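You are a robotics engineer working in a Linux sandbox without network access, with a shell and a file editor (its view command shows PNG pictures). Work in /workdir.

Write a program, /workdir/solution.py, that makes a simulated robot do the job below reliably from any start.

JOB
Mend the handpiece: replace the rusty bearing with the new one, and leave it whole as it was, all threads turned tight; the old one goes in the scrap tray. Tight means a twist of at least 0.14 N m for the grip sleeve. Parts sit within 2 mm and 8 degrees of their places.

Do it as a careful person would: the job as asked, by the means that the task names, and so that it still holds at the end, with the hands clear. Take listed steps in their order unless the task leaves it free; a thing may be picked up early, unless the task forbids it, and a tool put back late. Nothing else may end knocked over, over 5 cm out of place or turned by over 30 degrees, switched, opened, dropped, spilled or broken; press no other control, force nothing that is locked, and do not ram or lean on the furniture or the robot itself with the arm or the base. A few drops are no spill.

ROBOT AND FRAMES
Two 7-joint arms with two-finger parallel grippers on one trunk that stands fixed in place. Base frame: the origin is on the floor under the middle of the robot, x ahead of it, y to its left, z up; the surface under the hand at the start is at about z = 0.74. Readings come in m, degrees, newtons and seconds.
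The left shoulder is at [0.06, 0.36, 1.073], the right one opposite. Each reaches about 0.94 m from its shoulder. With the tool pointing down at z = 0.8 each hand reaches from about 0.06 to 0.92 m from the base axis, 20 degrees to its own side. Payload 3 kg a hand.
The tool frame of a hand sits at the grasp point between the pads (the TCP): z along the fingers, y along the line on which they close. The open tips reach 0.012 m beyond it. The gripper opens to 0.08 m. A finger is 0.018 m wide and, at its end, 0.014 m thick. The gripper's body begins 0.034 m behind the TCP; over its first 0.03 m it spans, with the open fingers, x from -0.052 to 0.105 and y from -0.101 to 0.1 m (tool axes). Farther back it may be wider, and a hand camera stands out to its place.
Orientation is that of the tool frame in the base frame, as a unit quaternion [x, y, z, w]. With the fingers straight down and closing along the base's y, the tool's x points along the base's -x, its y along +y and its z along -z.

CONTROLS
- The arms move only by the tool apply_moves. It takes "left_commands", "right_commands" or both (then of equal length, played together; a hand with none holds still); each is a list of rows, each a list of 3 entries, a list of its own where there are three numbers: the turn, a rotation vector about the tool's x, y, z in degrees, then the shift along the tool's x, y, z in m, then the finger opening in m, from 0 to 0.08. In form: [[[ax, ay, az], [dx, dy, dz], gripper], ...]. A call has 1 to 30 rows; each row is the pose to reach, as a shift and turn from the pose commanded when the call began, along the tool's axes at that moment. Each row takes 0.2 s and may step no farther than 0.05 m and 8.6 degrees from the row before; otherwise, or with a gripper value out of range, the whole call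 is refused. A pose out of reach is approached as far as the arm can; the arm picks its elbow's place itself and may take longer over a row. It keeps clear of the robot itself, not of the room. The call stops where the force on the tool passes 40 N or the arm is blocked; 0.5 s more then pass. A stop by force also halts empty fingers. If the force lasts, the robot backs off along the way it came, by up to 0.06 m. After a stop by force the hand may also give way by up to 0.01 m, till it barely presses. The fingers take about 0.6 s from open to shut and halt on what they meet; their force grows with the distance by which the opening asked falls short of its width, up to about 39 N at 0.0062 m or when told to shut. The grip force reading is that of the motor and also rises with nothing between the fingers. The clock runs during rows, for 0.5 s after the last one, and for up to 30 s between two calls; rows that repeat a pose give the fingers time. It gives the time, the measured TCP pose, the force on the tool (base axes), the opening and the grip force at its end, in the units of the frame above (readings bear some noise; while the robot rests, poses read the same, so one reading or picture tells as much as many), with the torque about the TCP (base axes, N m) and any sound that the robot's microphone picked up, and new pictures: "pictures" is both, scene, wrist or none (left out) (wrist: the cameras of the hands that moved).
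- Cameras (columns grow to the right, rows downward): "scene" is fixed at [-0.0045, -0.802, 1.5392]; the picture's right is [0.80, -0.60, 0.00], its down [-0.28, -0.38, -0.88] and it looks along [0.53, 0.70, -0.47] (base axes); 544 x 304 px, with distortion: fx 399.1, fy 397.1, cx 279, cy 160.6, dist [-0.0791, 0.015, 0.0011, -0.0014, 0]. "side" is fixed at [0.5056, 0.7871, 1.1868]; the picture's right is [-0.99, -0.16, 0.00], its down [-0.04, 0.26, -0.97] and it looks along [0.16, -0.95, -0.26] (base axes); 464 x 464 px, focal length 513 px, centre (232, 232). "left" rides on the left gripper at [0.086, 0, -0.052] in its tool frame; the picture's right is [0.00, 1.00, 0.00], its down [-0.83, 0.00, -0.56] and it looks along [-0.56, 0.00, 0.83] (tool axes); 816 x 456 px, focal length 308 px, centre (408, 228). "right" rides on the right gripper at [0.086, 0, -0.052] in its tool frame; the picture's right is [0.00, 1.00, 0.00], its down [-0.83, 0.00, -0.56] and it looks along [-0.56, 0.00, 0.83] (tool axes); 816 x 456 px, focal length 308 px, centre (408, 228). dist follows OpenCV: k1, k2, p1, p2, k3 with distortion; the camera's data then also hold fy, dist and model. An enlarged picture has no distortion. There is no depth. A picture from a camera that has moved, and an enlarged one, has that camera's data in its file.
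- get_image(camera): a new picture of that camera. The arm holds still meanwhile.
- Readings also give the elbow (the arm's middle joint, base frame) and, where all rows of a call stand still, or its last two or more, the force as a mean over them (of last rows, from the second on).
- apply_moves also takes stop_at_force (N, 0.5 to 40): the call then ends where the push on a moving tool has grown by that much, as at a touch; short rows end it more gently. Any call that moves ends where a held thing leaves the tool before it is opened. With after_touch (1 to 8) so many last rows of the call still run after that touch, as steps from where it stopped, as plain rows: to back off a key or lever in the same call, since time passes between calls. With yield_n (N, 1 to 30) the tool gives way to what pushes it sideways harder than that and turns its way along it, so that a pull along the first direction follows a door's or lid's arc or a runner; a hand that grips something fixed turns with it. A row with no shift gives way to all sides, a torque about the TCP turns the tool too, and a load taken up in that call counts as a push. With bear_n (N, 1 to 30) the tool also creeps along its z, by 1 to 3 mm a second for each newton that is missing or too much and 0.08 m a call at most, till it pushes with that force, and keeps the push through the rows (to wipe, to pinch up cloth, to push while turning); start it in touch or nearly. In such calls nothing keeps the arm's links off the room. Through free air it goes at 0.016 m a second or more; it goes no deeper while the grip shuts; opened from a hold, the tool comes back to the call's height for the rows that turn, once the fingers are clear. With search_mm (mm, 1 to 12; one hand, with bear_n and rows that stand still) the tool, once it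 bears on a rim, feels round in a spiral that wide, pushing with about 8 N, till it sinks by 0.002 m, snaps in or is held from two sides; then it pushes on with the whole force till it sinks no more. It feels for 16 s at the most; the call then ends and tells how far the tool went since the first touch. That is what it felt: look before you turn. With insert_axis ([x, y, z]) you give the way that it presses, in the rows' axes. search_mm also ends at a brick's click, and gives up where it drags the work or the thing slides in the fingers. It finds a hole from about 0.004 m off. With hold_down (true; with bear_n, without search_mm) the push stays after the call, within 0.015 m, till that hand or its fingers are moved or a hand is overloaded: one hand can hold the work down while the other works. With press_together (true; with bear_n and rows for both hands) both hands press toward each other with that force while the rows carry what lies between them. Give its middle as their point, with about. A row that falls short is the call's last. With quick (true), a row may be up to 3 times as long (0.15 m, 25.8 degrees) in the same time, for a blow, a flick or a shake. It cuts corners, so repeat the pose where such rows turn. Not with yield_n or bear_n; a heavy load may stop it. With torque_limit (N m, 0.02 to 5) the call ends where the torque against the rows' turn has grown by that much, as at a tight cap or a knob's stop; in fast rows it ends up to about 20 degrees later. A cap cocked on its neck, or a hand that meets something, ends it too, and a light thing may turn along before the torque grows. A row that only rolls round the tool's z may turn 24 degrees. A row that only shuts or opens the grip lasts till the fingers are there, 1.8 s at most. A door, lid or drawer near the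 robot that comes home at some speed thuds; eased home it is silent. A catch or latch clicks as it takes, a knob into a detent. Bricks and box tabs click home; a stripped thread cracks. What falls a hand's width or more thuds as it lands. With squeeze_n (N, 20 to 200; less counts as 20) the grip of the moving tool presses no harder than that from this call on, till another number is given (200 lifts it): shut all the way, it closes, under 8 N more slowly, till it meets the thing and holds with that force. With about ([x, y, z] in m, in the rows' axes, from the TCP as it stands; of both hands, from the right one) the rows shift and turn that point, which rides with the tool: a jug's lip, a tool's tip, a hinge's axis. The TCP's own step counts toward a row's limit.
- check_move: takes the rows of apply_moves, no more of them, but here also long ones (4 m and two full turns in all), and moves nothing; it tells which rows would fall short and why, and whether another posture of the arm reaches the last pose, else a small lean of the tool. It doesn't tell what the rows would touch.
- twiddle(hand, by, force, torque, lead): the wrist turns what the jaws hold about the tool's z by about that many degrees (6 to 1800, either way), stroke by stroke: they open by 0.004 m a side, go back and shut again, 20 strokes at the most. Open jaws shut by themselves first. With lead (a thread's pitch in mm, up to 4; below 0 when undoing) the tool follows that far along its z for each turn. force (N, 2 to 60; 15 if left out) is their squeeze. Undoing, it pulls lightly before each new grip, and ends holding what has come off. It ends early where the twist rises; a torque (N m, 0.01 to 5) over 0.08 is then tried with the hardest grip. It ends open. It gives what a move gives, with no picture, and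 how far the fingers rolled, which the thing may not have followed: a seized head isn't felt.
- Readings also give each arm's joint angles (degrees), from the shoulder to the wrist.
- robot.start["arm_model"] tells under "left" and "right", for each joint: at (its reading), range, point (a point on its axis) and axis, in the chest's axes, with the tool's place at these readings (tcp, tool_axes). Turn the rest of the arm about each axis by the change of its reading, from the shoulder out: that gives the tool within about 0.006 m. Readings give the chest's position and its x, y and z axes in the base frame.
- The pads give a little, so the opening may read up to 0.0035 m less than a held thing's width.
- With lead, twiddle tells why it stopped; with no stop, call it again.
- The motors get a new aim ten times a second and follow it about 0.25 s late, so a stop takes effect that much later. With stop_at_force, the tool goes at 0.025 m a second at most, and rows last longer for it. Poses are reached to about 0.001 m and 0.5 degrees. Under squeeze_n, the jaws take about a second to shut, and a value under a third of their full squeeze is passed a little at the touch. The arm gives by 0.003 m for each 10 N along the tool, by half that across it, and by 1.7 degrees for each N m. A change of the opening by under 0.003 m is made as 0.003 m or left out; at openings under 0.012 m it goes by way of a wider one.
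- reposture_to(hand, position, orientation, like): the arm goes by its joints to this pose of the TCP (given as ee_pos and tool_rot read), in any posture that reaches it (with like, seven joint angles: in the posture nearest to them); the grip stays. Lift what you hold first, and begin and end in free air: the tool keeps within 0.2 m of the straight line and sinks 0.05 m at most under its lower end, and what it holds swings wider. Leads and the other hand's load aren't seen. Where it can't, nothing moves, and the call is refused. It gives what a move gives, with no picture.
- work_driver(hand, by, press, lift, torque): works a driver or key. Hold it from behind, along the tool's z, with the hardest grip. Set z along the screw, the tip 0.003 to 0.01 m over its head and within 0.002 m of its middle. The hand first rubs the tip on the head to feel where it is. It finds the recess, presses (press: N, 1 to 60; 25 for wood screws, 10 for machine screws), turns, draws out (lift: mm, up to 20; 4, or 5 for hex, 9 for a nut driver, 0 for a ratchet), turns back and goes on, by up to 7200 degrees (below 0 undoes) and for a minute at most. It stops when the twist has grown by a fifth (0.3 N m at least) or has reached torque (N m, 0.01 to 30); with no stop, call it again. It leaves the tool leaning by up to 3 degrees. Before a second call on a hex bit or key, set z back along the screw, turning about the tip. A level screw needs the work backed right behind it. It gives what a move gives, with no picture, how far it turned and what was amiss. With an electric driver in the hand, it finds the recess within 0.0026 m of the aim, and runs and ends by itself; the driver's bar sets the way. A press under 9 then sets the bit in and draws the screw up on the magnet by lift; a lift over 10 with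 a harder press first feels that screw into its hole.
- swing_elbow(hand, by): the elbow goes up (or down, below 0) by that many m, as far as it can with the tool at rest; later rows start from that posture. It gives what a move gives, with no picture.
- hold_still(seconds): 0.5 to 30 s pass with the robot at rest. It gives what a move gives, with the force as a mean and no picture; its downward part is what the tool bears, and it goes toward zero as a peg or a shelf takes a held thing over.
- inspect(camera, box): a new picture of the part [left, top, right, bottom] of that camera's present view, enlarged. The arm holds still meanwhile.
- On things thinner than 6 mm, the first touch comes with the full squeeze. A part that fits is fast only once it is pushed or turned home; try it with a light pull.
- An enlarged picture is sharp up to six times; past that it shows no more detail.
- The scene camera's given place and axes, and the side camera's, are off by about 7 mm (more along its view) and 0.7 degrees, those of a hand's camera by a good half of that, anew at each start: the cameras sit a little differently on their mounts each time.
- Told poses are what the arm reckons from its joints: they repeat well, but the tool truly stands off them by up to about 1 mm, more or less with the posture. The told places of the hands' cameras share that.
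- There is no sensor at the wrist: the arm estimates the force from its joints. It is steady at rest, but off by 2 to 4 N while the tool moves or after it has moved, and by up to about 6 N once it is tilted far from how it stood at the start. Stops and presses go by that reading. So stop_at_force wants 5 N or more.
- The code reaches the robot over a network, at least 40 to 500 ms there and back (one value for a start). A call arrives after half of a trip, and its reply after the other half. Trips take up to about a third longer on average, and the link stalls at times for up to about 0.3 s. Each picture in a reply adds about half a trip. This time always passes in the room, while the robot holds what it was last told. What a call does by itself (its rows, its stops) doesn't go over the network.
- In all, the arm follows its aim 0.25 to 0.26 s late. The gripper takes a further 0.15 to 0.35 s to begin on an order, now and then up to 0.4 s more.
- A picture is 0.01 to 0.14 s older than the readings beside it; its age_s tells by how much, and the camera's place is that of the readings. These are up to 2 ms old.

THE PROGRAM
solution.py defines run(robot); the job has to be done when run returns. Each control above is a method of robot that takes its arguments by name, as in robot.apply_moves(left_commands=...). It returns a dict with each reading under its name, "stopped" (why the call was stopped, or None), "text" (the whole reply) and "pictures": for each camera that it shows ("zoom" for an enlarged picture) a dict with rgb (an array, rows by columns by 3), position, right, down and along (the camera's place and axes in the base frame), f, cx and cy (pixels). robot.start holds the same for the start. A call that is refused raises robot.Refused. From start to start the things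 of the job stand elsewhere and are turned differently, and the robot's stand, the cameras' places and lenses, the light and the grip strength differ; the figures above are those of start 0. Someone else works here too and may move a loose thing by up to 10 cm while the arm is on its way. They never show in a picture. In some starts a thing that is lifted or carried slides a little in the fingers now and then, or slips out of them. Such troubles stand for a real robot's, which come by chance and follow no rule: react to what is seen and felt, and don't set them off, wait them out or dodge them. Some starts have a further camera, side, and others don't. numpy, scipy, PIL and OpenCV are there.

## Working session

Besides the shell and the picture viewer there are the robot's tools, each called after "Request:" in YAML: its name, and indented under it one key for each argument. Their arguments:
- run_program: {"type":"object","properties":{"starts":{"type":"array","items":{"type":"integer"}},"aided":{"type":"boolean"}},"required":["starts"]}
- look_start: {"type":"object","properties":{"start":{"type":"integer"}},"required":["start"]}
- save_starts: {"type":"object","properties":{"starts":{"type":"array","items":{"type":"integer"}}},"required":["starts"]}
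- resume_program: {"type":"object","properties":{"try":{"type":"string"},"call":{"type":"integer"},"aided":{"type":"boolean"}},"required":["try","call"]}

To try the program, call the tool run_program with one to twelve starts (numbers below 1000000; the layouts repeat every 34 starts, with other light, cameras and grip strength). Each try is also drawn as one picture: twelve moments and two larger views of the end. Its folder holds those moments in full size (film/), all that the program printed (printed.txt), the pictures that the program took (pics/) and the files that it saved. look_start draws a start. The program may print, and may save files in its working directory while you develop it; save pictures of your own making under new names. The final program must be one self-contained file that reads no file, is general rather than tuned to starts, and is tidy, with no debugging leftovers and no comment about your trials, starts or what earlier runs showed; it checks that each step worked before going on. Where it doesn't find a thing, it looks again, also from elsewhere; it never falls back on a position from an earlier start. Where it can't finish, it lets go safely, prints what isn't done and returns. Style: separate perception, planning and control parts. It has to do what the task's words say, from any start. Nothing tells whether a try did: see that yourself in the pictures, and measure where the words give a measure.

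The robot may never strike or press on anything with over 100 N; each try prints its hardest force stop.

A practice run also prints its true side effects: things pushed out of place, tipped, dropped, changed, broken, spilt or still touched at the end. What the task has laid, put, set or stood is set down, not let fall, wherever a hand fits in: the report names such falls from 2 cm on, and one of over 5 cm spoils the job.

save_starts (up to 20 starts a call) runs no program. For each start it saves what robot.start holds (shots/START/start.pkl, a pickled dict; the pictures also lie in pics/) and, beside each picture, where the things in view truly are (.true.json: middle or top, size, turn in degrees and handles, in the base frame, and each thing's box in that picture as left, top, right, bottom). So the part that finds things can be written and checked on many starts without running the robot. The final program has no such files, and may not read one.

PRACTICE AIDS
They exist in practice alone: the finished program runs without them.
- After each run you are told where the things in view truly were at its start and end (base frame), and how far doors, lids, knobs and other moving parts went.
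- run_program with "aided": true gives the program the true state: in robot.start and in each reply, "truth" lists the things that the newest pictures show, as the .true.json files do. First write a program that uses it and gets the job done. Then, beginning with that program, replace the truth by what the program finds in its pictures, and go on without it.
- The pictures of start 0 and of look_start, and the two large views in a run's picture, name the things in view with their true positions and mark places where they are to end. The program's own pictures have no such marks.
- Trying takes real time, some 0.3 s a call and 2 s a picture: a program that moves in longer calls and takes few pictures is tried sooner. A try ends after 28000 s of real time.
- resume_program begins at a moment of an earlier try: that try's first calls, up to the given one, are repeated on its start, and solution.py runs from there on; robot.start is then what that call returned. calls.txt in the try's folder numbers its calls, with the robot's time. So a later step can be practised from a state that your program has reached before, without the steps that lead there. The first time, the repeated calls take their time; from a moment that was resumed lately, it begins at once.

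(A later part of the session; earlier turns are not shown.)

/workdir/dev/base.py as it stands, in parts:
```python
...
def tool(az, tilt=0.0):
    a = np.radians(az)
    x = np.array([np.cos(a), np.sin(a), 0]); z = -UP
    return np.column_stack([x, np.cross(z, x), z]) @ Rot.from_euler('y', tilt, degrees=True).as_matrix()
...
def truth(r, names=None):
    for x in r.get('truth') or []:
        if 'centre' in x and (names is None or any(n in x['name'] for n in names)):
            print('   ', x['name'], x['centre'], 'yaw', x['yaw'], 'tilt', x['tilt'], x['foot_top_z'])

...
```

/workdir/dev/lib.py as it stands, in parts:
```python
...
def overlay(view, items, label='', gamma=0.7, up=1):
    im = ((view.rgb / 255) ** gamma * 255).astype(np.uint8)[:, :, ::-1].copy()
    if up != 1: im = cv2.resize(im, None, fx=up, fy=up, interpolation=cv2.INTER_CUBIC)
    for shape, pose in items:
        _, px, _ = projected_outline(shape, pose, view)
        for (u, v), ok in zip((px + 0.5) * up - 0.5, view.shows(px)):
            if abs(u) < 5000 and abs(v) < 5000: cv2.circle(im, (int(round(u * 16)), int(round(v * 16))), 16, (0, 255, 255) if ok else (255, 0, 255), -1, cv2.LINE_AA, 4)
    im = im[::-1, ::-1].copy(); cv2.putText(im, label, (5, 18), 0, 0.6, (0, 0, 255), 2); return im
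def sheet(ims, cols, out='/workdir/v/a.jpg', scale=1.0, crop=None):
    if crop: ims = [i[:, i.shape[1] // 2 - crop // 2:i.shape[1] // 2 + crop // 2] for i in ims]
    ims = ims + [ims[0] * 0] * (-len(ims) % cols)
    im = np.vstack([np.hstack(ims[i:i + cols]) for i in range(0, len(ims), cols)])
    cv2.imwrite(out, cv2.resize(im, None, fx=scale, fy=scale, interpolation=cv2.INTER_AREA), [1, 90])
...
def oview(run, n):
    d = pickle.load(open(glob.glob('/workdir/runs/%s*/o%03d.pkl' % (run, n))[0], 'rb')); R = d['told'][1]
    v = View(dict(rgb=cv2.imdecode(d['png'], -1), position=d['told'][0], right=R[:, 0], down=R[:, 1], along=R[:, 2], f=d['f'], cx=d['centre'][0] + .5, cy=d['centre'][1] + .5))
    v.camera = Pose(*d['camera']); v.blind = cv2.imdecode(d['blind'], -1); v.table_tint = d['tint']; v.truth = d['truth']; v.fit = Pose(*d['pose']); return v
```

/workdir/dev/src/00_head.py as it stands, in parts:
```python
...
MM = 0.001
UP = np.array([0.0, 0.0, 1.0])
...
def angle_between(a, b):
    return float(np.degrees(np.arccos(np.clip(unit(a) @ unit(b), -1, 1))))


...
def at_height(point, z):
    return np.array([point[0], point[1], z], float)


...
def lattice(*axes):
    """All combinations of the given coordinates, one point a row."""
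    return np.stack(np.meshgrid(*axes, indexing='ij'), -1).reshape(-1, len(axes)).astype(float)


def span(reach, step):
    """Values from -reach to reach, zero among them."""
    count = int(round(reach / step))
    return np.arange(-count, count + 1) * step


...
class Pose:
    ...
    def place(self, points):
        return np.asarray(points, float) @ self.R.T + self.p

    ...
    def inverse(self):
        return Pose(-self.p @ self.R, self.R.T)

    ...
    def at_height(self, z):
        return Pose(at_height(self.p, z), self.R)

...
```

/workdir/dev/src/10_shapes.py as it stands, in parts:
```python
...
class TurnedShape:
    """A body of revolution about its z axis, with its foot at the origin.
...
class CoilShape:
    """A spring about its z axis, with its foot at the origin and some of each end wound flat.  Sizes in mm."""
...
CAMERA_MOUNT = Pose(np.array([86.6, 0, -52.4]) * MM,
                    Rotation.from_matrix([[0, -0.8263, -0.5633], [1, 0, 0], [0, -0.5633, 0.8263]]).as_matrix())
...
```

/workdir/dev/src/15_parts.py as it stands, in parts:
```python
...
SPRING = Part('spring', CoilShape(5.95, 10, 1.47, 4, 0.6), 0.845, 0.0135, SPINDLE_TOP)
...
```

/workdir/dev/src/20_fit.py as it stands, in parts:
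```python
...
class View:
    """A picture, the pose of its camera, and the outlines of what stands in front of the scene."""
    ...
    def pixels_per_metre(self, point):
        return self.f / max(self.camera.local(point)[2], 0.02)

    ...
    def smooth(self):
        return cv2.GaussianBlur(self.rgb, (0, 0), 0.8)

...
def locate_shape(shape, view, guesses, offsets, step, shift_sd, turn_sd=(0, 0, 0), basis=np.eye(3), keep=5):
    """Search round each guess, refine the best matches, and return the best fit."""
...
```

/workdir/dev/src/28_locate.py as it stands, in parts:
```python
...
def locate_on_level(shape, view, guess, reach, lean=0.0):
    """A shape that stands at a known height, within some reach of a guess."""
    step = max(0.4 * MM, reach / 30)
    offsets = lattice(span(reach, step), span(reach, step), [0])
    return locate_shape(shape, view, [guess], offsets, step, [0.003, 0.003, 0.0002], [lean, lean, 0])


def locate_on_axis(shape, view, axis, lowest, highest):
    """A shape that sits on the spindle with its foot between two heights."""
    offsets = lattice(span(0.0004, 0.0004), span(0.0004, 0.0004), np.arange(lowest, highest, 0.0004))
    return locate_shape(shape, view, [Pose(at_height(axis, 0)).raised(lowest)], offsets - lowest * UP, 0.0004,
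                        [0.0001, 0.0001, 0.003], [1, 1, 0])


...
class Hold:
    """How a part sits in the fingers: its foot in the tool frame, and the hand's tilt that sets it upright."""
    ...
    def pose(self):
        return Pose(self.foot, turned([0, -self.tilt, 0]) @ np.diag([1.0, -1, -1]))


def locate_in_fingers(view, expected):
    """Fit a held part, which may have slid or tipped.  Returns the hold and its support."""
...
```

Request:
run_program:
  starts: [0,16]
  aided: true

```text
start 0: the program ran to its end; ended at 643 s after 294 calls; force stops 0; side effects: none; picture: runs/028_start0/film.png
truly, at the start (base frame, m): bearing middle [0.598, -0.032, 0.743], turned -76.0 degrees; grip sleeve middle [0.69, 0.07, 0.842], turned -90.0 degrees; nose cone middle [0.69, 0.07, 0.877], turned -90.0 degrees; grinding bur middle [0.69, 0.07, 0.892], turned -90.0 degrees; scrap tray top [0.715, -0.128, 0.744], turned 78.0 degrees; scrap tray middle [0.715, -0.128, 0.751], turned 78.0 degrees
truly, at the end (base frame, m): bearing middle [0.69, 0.07, 0.83], turned -77.0 degrees; brass spacer middle [0.69, 0.07, 0.839], turned -90.0 degrees; preload spring middle [0.69, 0.07, 0.85], turned -91.0 degrees; red bearing middle [0.584, 0.072, 0.743], turned -50.0 degrees; grip sleeve middle [0.614, 0.147, 0.767], turned -94.0 degrees; nose cone middle [0.764, 0.147, 0.753], turned -58.0 degrees; grinding bur middle [0.769, 0.271, 0.769], turned -62.0 degrees; rusty bearing middle [0.703, -0.125, 0.747], turned 102.0 degrees; scrap tray top [0.715, -0.128, 0.744], turned 78.0 degrees; scrap tray middle [0.715, -0.128, 0.751], turned 78.0 degrees; leaflet middle [0.937, 0.03, 0.873], turned -98.0 degrees; bur block middle [0.77, 0.27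, 0.75], turned -90.0 degrees
rip new bearing p [ 0.5978 -0.0319  0.7531] lag -0.2 w 0.0148 q7 26 tilt 0
 465.5 c194  > put_on new bearing
 469.2 c196       fit o039 rusty bearing sup 0.94 seen 0.71 at [0.6905 0.0699 0.8883] lean 0.4 err [ 0.6 -0.1 -0.2] tilt 0
 469.2 c196     check_hold  foot [ 0.  -0.  13.4] tilt -0.5
 489.7 c201     wring  p [0.6902 0.0697 0.8879] lag 1.5 w 0.0148
 521.3 c206     wring  p [0.6902 0.0697 0.8528] lag 4.3 w 0.0148
 524.3 c208   > press_bearing_home 
 545.6 c224      feel_down  False to 0.8449 p [0.6915 0.0696 0.8473] lag 18.6 w 0.0103
 553.0 c228       fit o040 rusty bearing sup 0.53 seen 1.00 at [0.6897 0.0703 0.8263] lean 0.5 err [-0.3  0.2 -0.2] tilt 4
 553.0 c228     is_seated new bearing True
 553.0 c228 > refit spacer
 553.0 c228  > pick_up spacer
 559.0 c231      fit o041 spacer sup 0.87 seen 1.00 at [0.5532 0.028  0.74  ] lean 0.0 err [-0.8  1.  -0. ] tilt 0
 567.3 c237     grip spacer p [0.5534 0.0278 0.7566] lag 0.1 w 0.0104 q7 8 tilt 0
 568.6 c238  > put_on spacer
 572.3 c240       fit o042 spacer sup 0.89 seen 0.59 at [0.6906 0.0696 0.8871] lean 0.4 err [ 0.6 -0.4 -0.9] tilt 0
 572.3 c240     check_hold  foot [ 0.  -0.  16.8] tilt -0.3
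 580.2 c247     feel_down  True to 0.8938 p [0.69   0.0701 0.8924] lag -0.5 w 0.0104
 592.4 c258     feel_down  True to 0.8498 p [0.6902 0.0698 0.85  ] lag 1.1 w 0.0104
 596.7 c262       fit o043 spacer sup 0.64 seen 1.00 at [0.6896 0.0701 0.8336] lean 1.9 err [-0.3 -0.1  0.6] tilt 3
 596.7 c262     is_seated spacer True
 596.7 c262 > refit spring
 596.7 c262  > pick_up spring
 603.5 c265      fit o044 spring sup 0.47 seen 1.00 at [0.689  0.1904 0.74  ] lean 0.0 err [ 0.  -0.6  0. ] tilt 0
 612.2 c271     grip spring p [0.6887 0.1904 0.753 ] lag -0.4 w 0.0104 q7 -78 tilt 0
 613.5 c272  > put_on spring
 618.5 c274       fit o045 spring sup 0.50 seen 0.82 at [0.6904 0.0699 0.8876] lean 0.7 err [ 0.5 -0.1 -1.4] tilt 0
 618.5 c274       fit o046 spring sup 0.56 seen 0.79 at [0.6892 0.0702 0.8885] lean 0.9 err [-0.7  0.2 -0.5] tilt 0
 618.5 c274     check_hold  foot [ 0.1 -0.1 13.8] tilt -0.7
 629.2 c282     feel_down  True to 0.8908 p [0.6901 0.0701 0.8899] lag 0.0 w 0.0104
 638.2 c290     feel_down  True to 0.8588 p [0.69   0.07   0.8589] lag 1.0 w 0.0104
 642.5 c294       fit o047 spring sup 0.44 seen 1.00 at [0.6897 0.0699 0.8452] lean 0.1 err [-0.3 -0.1  0.2] tilt 2
 642.5 c294     is_seated spring False
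 642.5 c294   TROUBLE in put_on : the spring is not home
not done: the spring is not home
 642.5 c294 END

start 16: the program ran to its end; ended at 313 s after 129 calls; force stops 0; side effects: none; picture: runs/028_start16/film.png
truly, at the start (base frame, m): bearing middle [0.802, 0.06, 0.743], turned 31.0 degrees; grip sleeve middle [0.69, 0.07, 0.842], turned -90.0 degrees; nose cone middle [0.69, 0.07, 0.877], turned -90.0 degrees; grinding bur middle [0.69, 0.07, 0.892], turned -90.0 degrees; scrap tray top [0.727, -0.107, 0.744], turned -97.0 degrees; scrap tray middle [0.727, -0.107, 0.751], turned -97.0 degrees
truly, at the end (base frame, m): bearing middle [0.802, 0.06, 0.743], turned 31.0 degrees; brass spacer middle [0.69, 0.07, 0.839], turned -90.0 degrees; preload spring middle [0.766, 0.146, 0.745], turned 163.0 degrees; red bearing middle [0.631, -0.021, 0.743], turned -5.0 degrees; grip sleeve middle [0.587, 0.07, 0.767], turned 158.0 degrees; nose cone middle [0.706, 0.175, 0.753], turned -136.0 degrees; grinding bur middle [0.771, 0.269, 0.769], turned -74.0 degrees; rusty bearing middle [0.69, 0.07, 0.829], turned -90.0 degrees; scrap tray top [0.727, -0.107, 0.744], turned -97.0 degrees; bur block middle [0.769, 0.27, 0.75], turned -90.0 degrees; leaflet middle [0.961, 0.062, 0.873], turned -83.0 degrees; scrap tray middle [0.727, -0.107, 0.751], turned -97.0 degrees
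 sup 0.70 seen 0.74 at [0.5862 0.0694 0.7798] lean 0.2 err [ 0.1 -0.5 -0.2] tilt 0
 218.1 c79     check_hold  foot [-0.1  0.1 36. ] tilt 0.2
 223.7 c84     feel_down  False to 0.7745 p [0.5865 0.0701 0.7758] lag 2.0 w 0.0241
 228.0 c88      fit o019 grip sleeve sup 0.71 seen 1.00 at [0.5871 0.0704 0.74  ] lean 0.0 err [ 0.1  0.4 -0. ] tilt 0
 228.0 c88 > remove front bearing
 235.6 c91     fit o020 front bearing sup 0.73 seen 1.00 at [0.6903 0.0699 0.8551] lean 0.4 err [ 0.3 -0.1  0.1] tilt 0
 235.6 c91  > take_off front bearing
 238.5 c93     grip front bearing p [0.6905 0.0698 0.8682] lag 0.1 w 0.0130 q7 1 tilt 0
 265.0 c97     wring  p [0.6907 0.0698 0.8982] lag 0.2 w 0.0130
 265.9 c99       fit o021 front bearing sup 0.84 seen 0.73 at [0.6912 0.0701 0.8908] lean 0.0 err [ 1.2  0.1 -1.1] tilt 0
 265.9 c99     check_hold  foot [-0.  -0.  13.9] tilt 0.1
 265.9 c99  > set_down 
 271.1 c101       fit o022 front bearing sup 0.80 seen 0.72 at [ 0.632  -0.0193  0.7797] lean 0.1 err [ 1.   0.7 -0.3] tilt 0
 271.1 c101     check_hold  foot [ 0.  -0.  13.9] tilt 0.1
 276.7 c106     feel_down  False to 0.7524 p [ 0.6309 -0.0202  0.7533] lag 1.9 w 0.0130
 280.6 c110      fit o023 front bearing sup 0.86 seen 1.00 at [ 0.6309 -0.0206  0.74  ] lean 0.0 err [-0.1  0.4  0. ] tilt 0
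 280.6 c110 > remove spring
 287.3 c113     fit o024 spring sup 0.39 seen 1.00 at [0.6903 0.0699 0.8442] lean 0.3 err [ 0.3 -0.1 -0.8] tilt 0
 287.3 c113  > take_off spring
 290.3 c115     grip spring p [0.6901 0.0699 0.8577] lag -0.7 w 0.0105 q7 1 tilt 0
 294.6 c118       fit o025 spring sup 0.52 seen 0.81 at [0.6905 0.0701 0.8913] lean 0.7 err [ 0.5  0.1 -0.7] tilt 0
 294.6 c118       fit o026 spring sup 0.54 seen 0.79 at [0.6892 0.0708 0.8923] lean 1.3 err [-0.7  0.7  0.3] tilt 0
 294.6 c118     check_hold  foot [ 0. -0. 13.] tilt -0.5
 294.6 c118  > set_down 
 301.6 c120       fit o027 spring sup 0.34 seen 0.76 at [0.7667 0.1457 0.7804] lean 0.5 err [ 0.7 -0.3  0.4] tilt 1
 301.6 c120       fit o028 spring sup 0.34 seen 0.90 at [0.7702 0.1491 0.7717] lean 30.4 err [ 2.5  1.2 -8.9] tilt 1
 301.6 c120     check_hold  foot [ 0.1  0.  12.7] tilt -1.0
 308.8 c125     feel_down  False to 0.7512 p [0.7671 0.1449 0.7527] lag 2.9 w 0.0105
 312.8 c129      fit o029 spring sup 0.43 seen 1.00 at [0.7661 0.1449 0.74  ] lean 0.0 err [ 0.1 -1.1 -0. ] tilt 0
 312.8 c129   TROUBLE in set_down : the spring does not stand where it was put
not done: the spring does not stand where it was put
 312.8 c129 END
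```

```bash
cd /workdir; grep spring runs/028_start0/printed.txt | grep fit; python3 - <<'E'
import cv2,numpy as np
ims=[]
for d,ns in (('028_start0',(23,24,25,26,27,44,45,47)),('028_start16',(24,25,27,29))):
    for n in ns:
        im=cv2.imread(f'runs/{d}/o{n:03d}.jpg'); ims.append(im[:,408-228:408+228])
cv2.imwrite('v/a.jpg',np.vstack([np.hstack(ims[i:i+4]) for i in range(0,12,4)]))
E
```

```text
 300.4 c120     fit o024 spring sup 0.42 seen 1.00 at [0.6901 0.0699 0.8433] lean 0.0 err [ 0.1 -0.1 -1.7] tilt 0
 307.8 c125       fit o025 spring sup 0.55 seen 0.80 at [0.6904 0.0697 0.8917] lean 0.8 err [ 0.4 -0.3 -0.3] tilt 0
 307.8 c125       fit o026 spring sup 0.58 seen 0.79 at [0.689  0.0701 0.8928] lean 1.0 err [-1.   0.1  0.8] tilt 0
 314.5 c127       fit o027 spring sup 0.68 seen 0.80 at [0.6906 0.192  0.779 ] lean 0.1 err [ 0.6  0.  -1. ] tilt 1
 324.5 c136      fit o028 spring sup 0.53 seen 1.00 at [0.6898 0.1922 0.74  ] lean 0.0 err [0.8 1.2 0. ] tilt 0
 596.7 c262 > refit spring
 603.5 c265      fit o044 spring sup 0.47 seen 1.00 at [0.689  0.1904 0.74  ] lean 0.0 err [ 0.  -0.6  0. ] tilt 0
 618.5 c274       fit o045 spring sup 0.50 seen 0.82 at [0.6904 0.0699 0.8876] lean 0.7 err [ 0.5 -0.1 -1.4] tilt 0
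 618.5 c274       fit o046 spring sup 0.56 seen 0.79 at [0.6892 0.0702 0.8885] lean 0.9 err [-0.7  0.2 -0.5] tilt 0
 642.5 c294       fit o047 spring sup 0.44 seen 1.00 at [0.6897 0.0699 0.8452] lean 0.1 err [-0.3 -0.1  0.2] tilt 2
```

View /workdir/v/a.jpg

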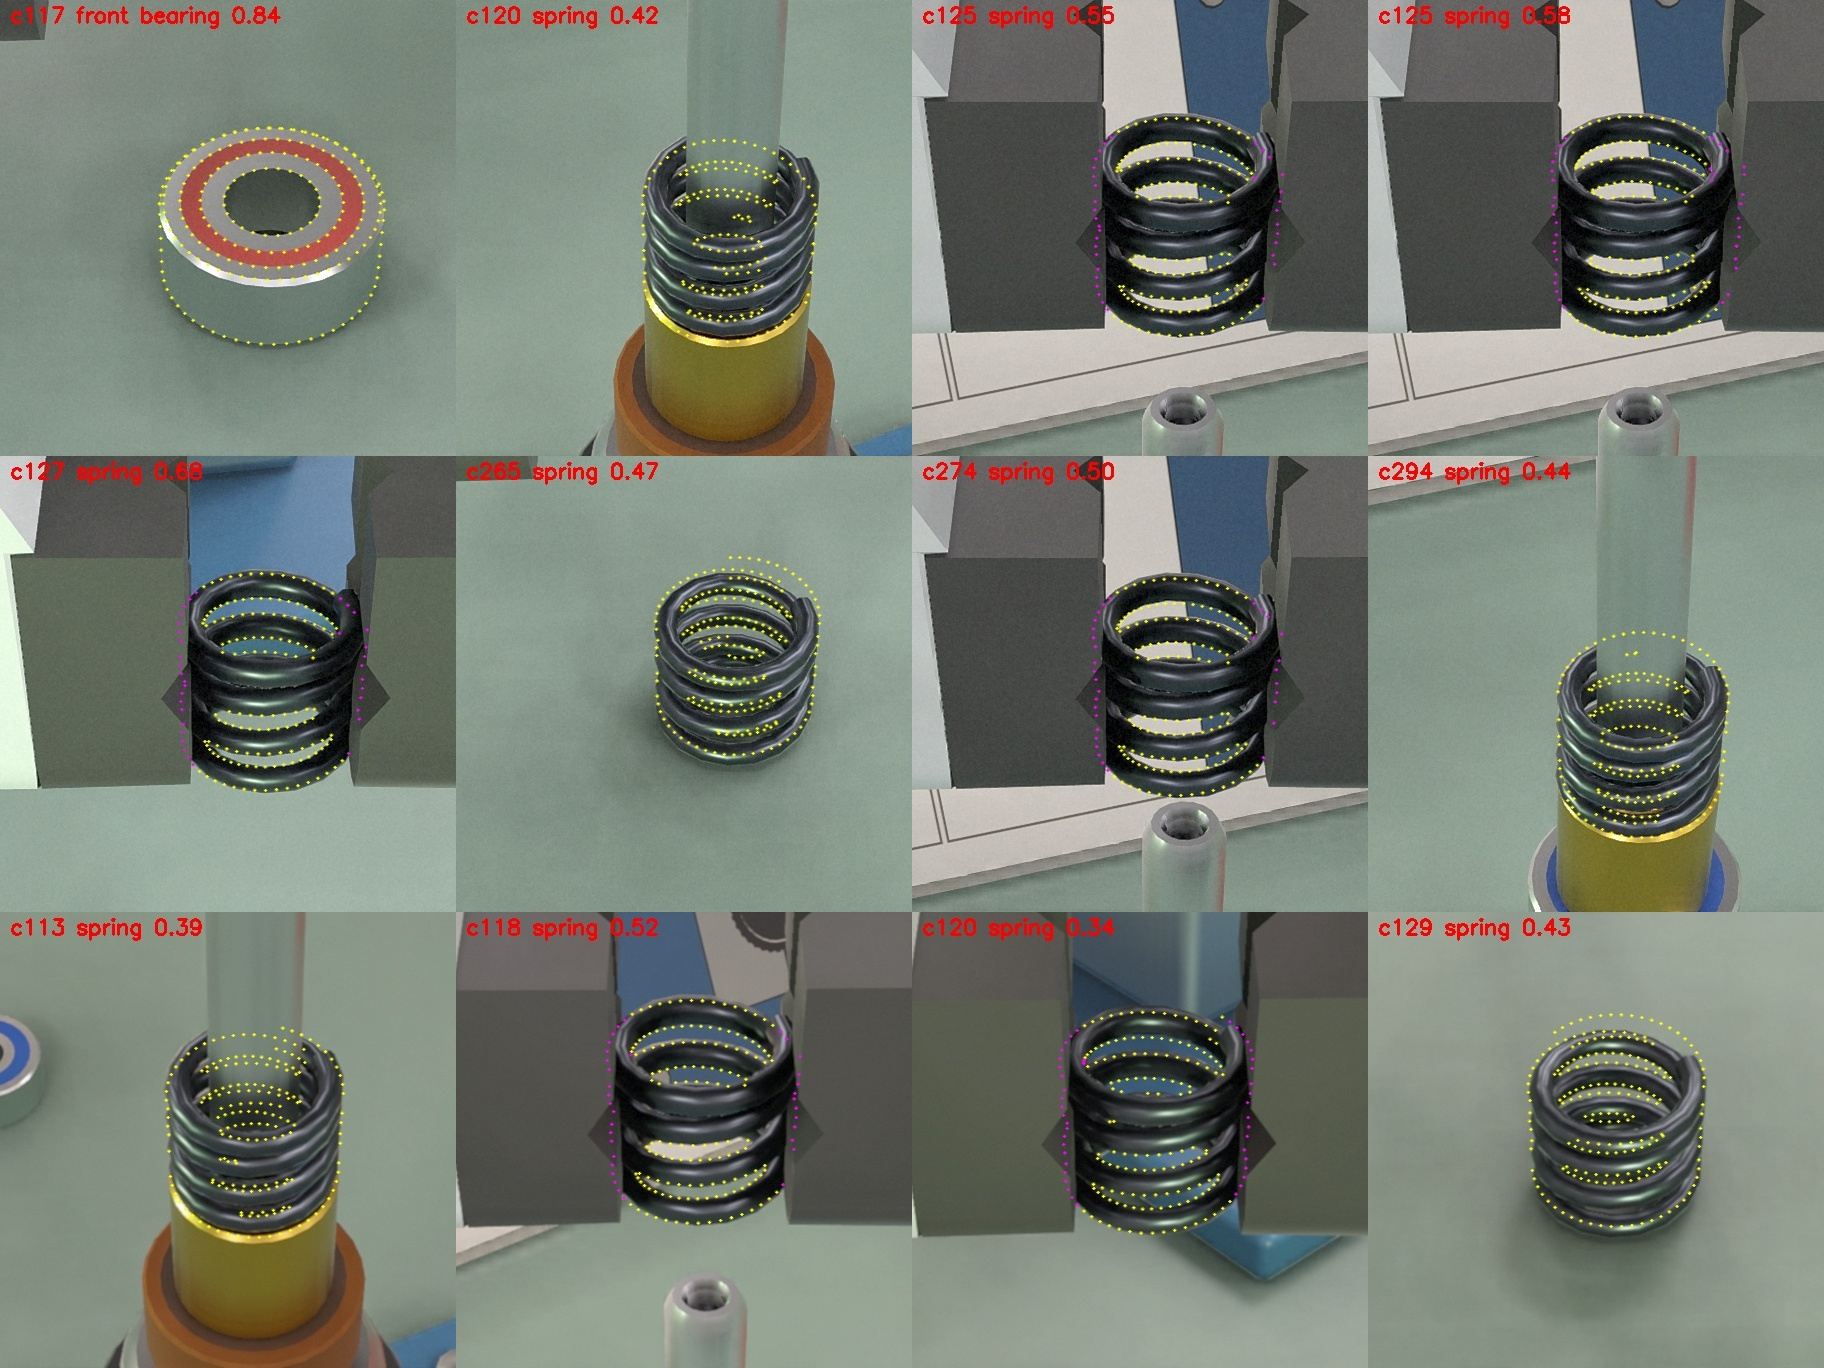

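```bash
cd /workdir/dev; cat > t2.py <<'E'
from lib import *
import sys,time
def filled(v, point, r=1.1, res=4.0):
    k=min(1.0,res/MM/v.pixels_per_metre(point)); w=copy(v)
    size=(int(round(v.rgb.shape[1]*k)),int(round(v.rgb.shape[0]*k))); 
    d=2*int(round(r*MM*v.pixels_per_metre(point)))+1
    rgb=cv2.morphologyEx(v.smooth,cv2.MORPH_OPEN,cv2.getStructuringElement(cv2.MORPH_ELLIPSE,(d,d)))
    w.rgb=cv2.resize(rgb,None,fx=k,fy=k,interpolation=cv2.INTER_AREA); w.blind=cv2.resize(v.blind,None,fx=k,fy=k,interpolation=cv2.INTER_NEAREST)
    w.f=v.f*k; w.centre=(v.centre+.5)*k-.5
    for n in ('smooth','edges'): vars(w).pop(n,None)
    return w
ENV=TurnedShape([(5.2,0.2),(5.75,.45),(5.95,1.0),(5.95,9.0),(5.75,9.55),(5.2,9.8)],[(0,9.8),(0,.2)],[])
P=replace(SPRING,shape=ENV)
ims=[]
for run,n,kind in [('028_start0',24,'a'),('028_start0',47,'a'),('028_start16',24,'a'),('028_start0',25,'h'),('028_start0',27,'h'),('028_start0',45,'h'),('028_start16',25,'h'),('028_start16',27,'h'),('028_start0',28,'t'),('028_start0',44,'t'),('028_start16',29,'t'),('028_start0',43,'na'),('028_start0',41,'nt'),('028_start0',23,'nt')]:
    v=oview(run,n); v.tool=v.told@CAMERA_MOUNT.inverse(); t=[x for k,x in v.truth.items() if k.startswith('prel')]
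    c=np.array(t[0]['centre']) if kind[0]!='n' else v.fit.p+ENV.middle
    w=filled(v,c)
    if kind[-1]=='a': f=locate_on_axis(ENV,w,np.array([.69,.07,0]),.842,.857); pose,sup=f.pose,f.support
    elif kind=='h': h,sup=locate_in_fingers(w,Hold(P,np.array([0,0,.0135]),0)); pose=v.tool@h.pose
    else: f=locate_on_level(ENV,w,Pose(at_height(c,.74)),.006); pose,sup=f.pose,f.support
    print(run,n,kind,round(sup,2),(pose.place(ENV.middle)-c)*1e3, round(angle_between(pose.axis,UP),1))
    k=v.f/w.f; im=overlay(w,[(ENV,pose)],'%s %.2f'%(kind,sup),up=k); ims.append(cv2.resize(im,(816,456)))
sheet(ims,5,crop=360)
E
python3 t2.py
```

```text
028_start0 24 a 0.83 [ 0.408 -0.387 -1.275] 0.0
028_start0 47 a 0.72 [ 0.411 -0.383 -0.681] 0.2
028_start16 24 a 0.78 [ 0.011  0.016 -0.172] 0.1
028_start0 25 h 0.87 [ 1.355 -0.215 -0.776] 5.9
028_start0 27 h 0.93 [ 0.946 -0.813 -1.55 ] 5.2
028_start0 45 h 0.64 [ 0.68   0.313 -1.552] 0.2
028_start16 25 h 0.86 [ 1.423  0.15  -1.266] 6.1
028_start16 27 h 0.82 [-0.352 -1.469 -1.513] 36.6
028_start0 28 t 0.78 [ 0.514  0.781 -0.107] 0.0
028_start0 44 t 0.77 [ 0.492  1.037 -0.106] 0.0
028_start16 29 t 0.83 [ 1.215  0.167 -0.097] 0.0
028_start0 43 na 0.35 [ 0.378 -0.509 10.725] 0.0
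028_start0 41 nt 0.66 [ 2.173 -1.278  0.018] 0.0
028_start0 23 nt 0.63 [-2.686 -0.116  0.008] 0.0
```

```bash
cd /workdir/dev; cat > t2.py <<'E'
from lib import *
import sys,time
R,RES,LO,HI=[float(a) for a in sys.argv[1:5]]
def filled(v, point, r=R, res=RES):
    k=min(1.0,res/MM/v.pixels_per_metre(point)); w=copy(v)
    d=2*int(round(r*MM*v.pixels_per_metre(point)))+1
    g=cv2.morphologyEx(v.smooth.max(2),cv2.MORPH_OPEN,cv2.getStructuringElement(cv2.MORPH_ELLIPSE,(d,d)))
    level=np.percentile(g[v.blind==0],60)
    g=np.clip((g/level-LO)/(HI-LO),0,1)*30
    w.rgb=cv2.resize(np.dstack([g]*3).astype(np.float32),None,fx=k,fy=k,interpolation=cv2.INTER_AREA); w.blind=cv2.resize(v.blind,None,fx=k,fy=k,interpolation=cv2.INTER_NEAREST)
    w.f=v.f*k; w.centre=(v.centre+.5)*k-.5
    for n in ('smooth','edges'): vars(w).pop(n,None)
    return w
View.without_gleams=property(lambda s:s)
ENV=SPRING.shape; P=SPRING
CoilShape.spins=range(0,360,30)
ims=[]
for run,n,kind in [('028_start0',24,'a'),('028_start0',47,'a'),('028_start16',24,'a'),('028_start0',25,'h'),('028_start0',27,'h'),('028_start0',45,'h'),('028_start16',25,'h'),('028_start16',27,'h'),('028_start0',28,'t'),('028_start0',44,'t'),('028_start16',29,'t'),('028_start0',43,'na'),('028_start0',41,'nt'),('028_start0',23,'nt')]:
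    v=oview(run,n); v.tool=v.told@CAMERA_MOUNT.inverse(); t=[x for k,x in v.truth.items() if k.startswith('prel')]
    c=np.array(t[0]['centre']) if kind[0]!='n' else v.fit.p+ENV.middle
    w=filled(v,c)
    if kind[-1]=='a': f=locate_on_axis(ENV,w,np.array([.69,.07,0]),.842,.857); pose,sup=f.pose,f.support
    elif kind=='h':
        f=locate_shape(ENV,w,[v.tool@Hold(P,np.array([0,0,.0135]),0).pose],lattice([0],[0],span(.003,.0004)),.0004,[.0003,.0003,.001],[1,1,0],keep=12); pose,sup=f.pose,f.support
    else: f=locate_shape(ENV,w,[Pose(at_height(c,.74))],lattice(span(.006,.0004),span(.006,.0004),[0]),.0004,[.003,.003,.0002],keep=12); pose,sup=f.pose,f.support
    print(run,n,kind,round(sup,2),(pose.place(ENV.middle)-c)*1e3, round(angle_between(pose.axis,UP),1))
    k=v.f/w.f; w.rgb=w.rgb*5+30; im=overlay(w,[(ENV,pose)],'%s %.2f'%(kind,sup),up=k); ims.append(cv2.resize(im,(816,456)))
sheet(ims,5,crop=360)
E
python3 t2.py 0.3 6 0.4 0.7
```

```text
028_start0 24 a 0.28 [ 0.404 -0.392 -1.235] 0.1
028_start0 47 a 0.3 [ 0.405 -0.391 -0.745] 0.2
028_start16 24 a 0.29 [-0.006 -0.013 -0.319] 0.1
028_start0 25 h 0.65 [ 0.474 -0.248 -0.431] 0.3
028_start0 27 h 0.72 [ 0.661  0.021 -1.174] 0.5
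028_start0 45 h 0.64 [ 0.49  -0.045 -1.115] 0.3
028_start16 25 h 0.76 [ 0.484  0.015 -0.438] 0.3
028_start16 27 h 0.63 [ 0.629 -0.248  0.358] 0.2
028_start0 28 t 0.38 [ 0.467  0.29  -0.005] 0.0
028_start0 44 t 0.37 [ 0.269  0.446 -0.005] 0.0
028_start16 29 t 0.38 [ 0.646 -0.324 -0.003] 0.0
028_start0 43 na 0.14 [-0.022 -0.506 10.994] 0.0
028_start0 41 nt 0.18 [ 6.149 -4.017  0.004] 0.0
028_start0 23 nt 0.2 [-3.703 -1.907  0.016] 0.0
```

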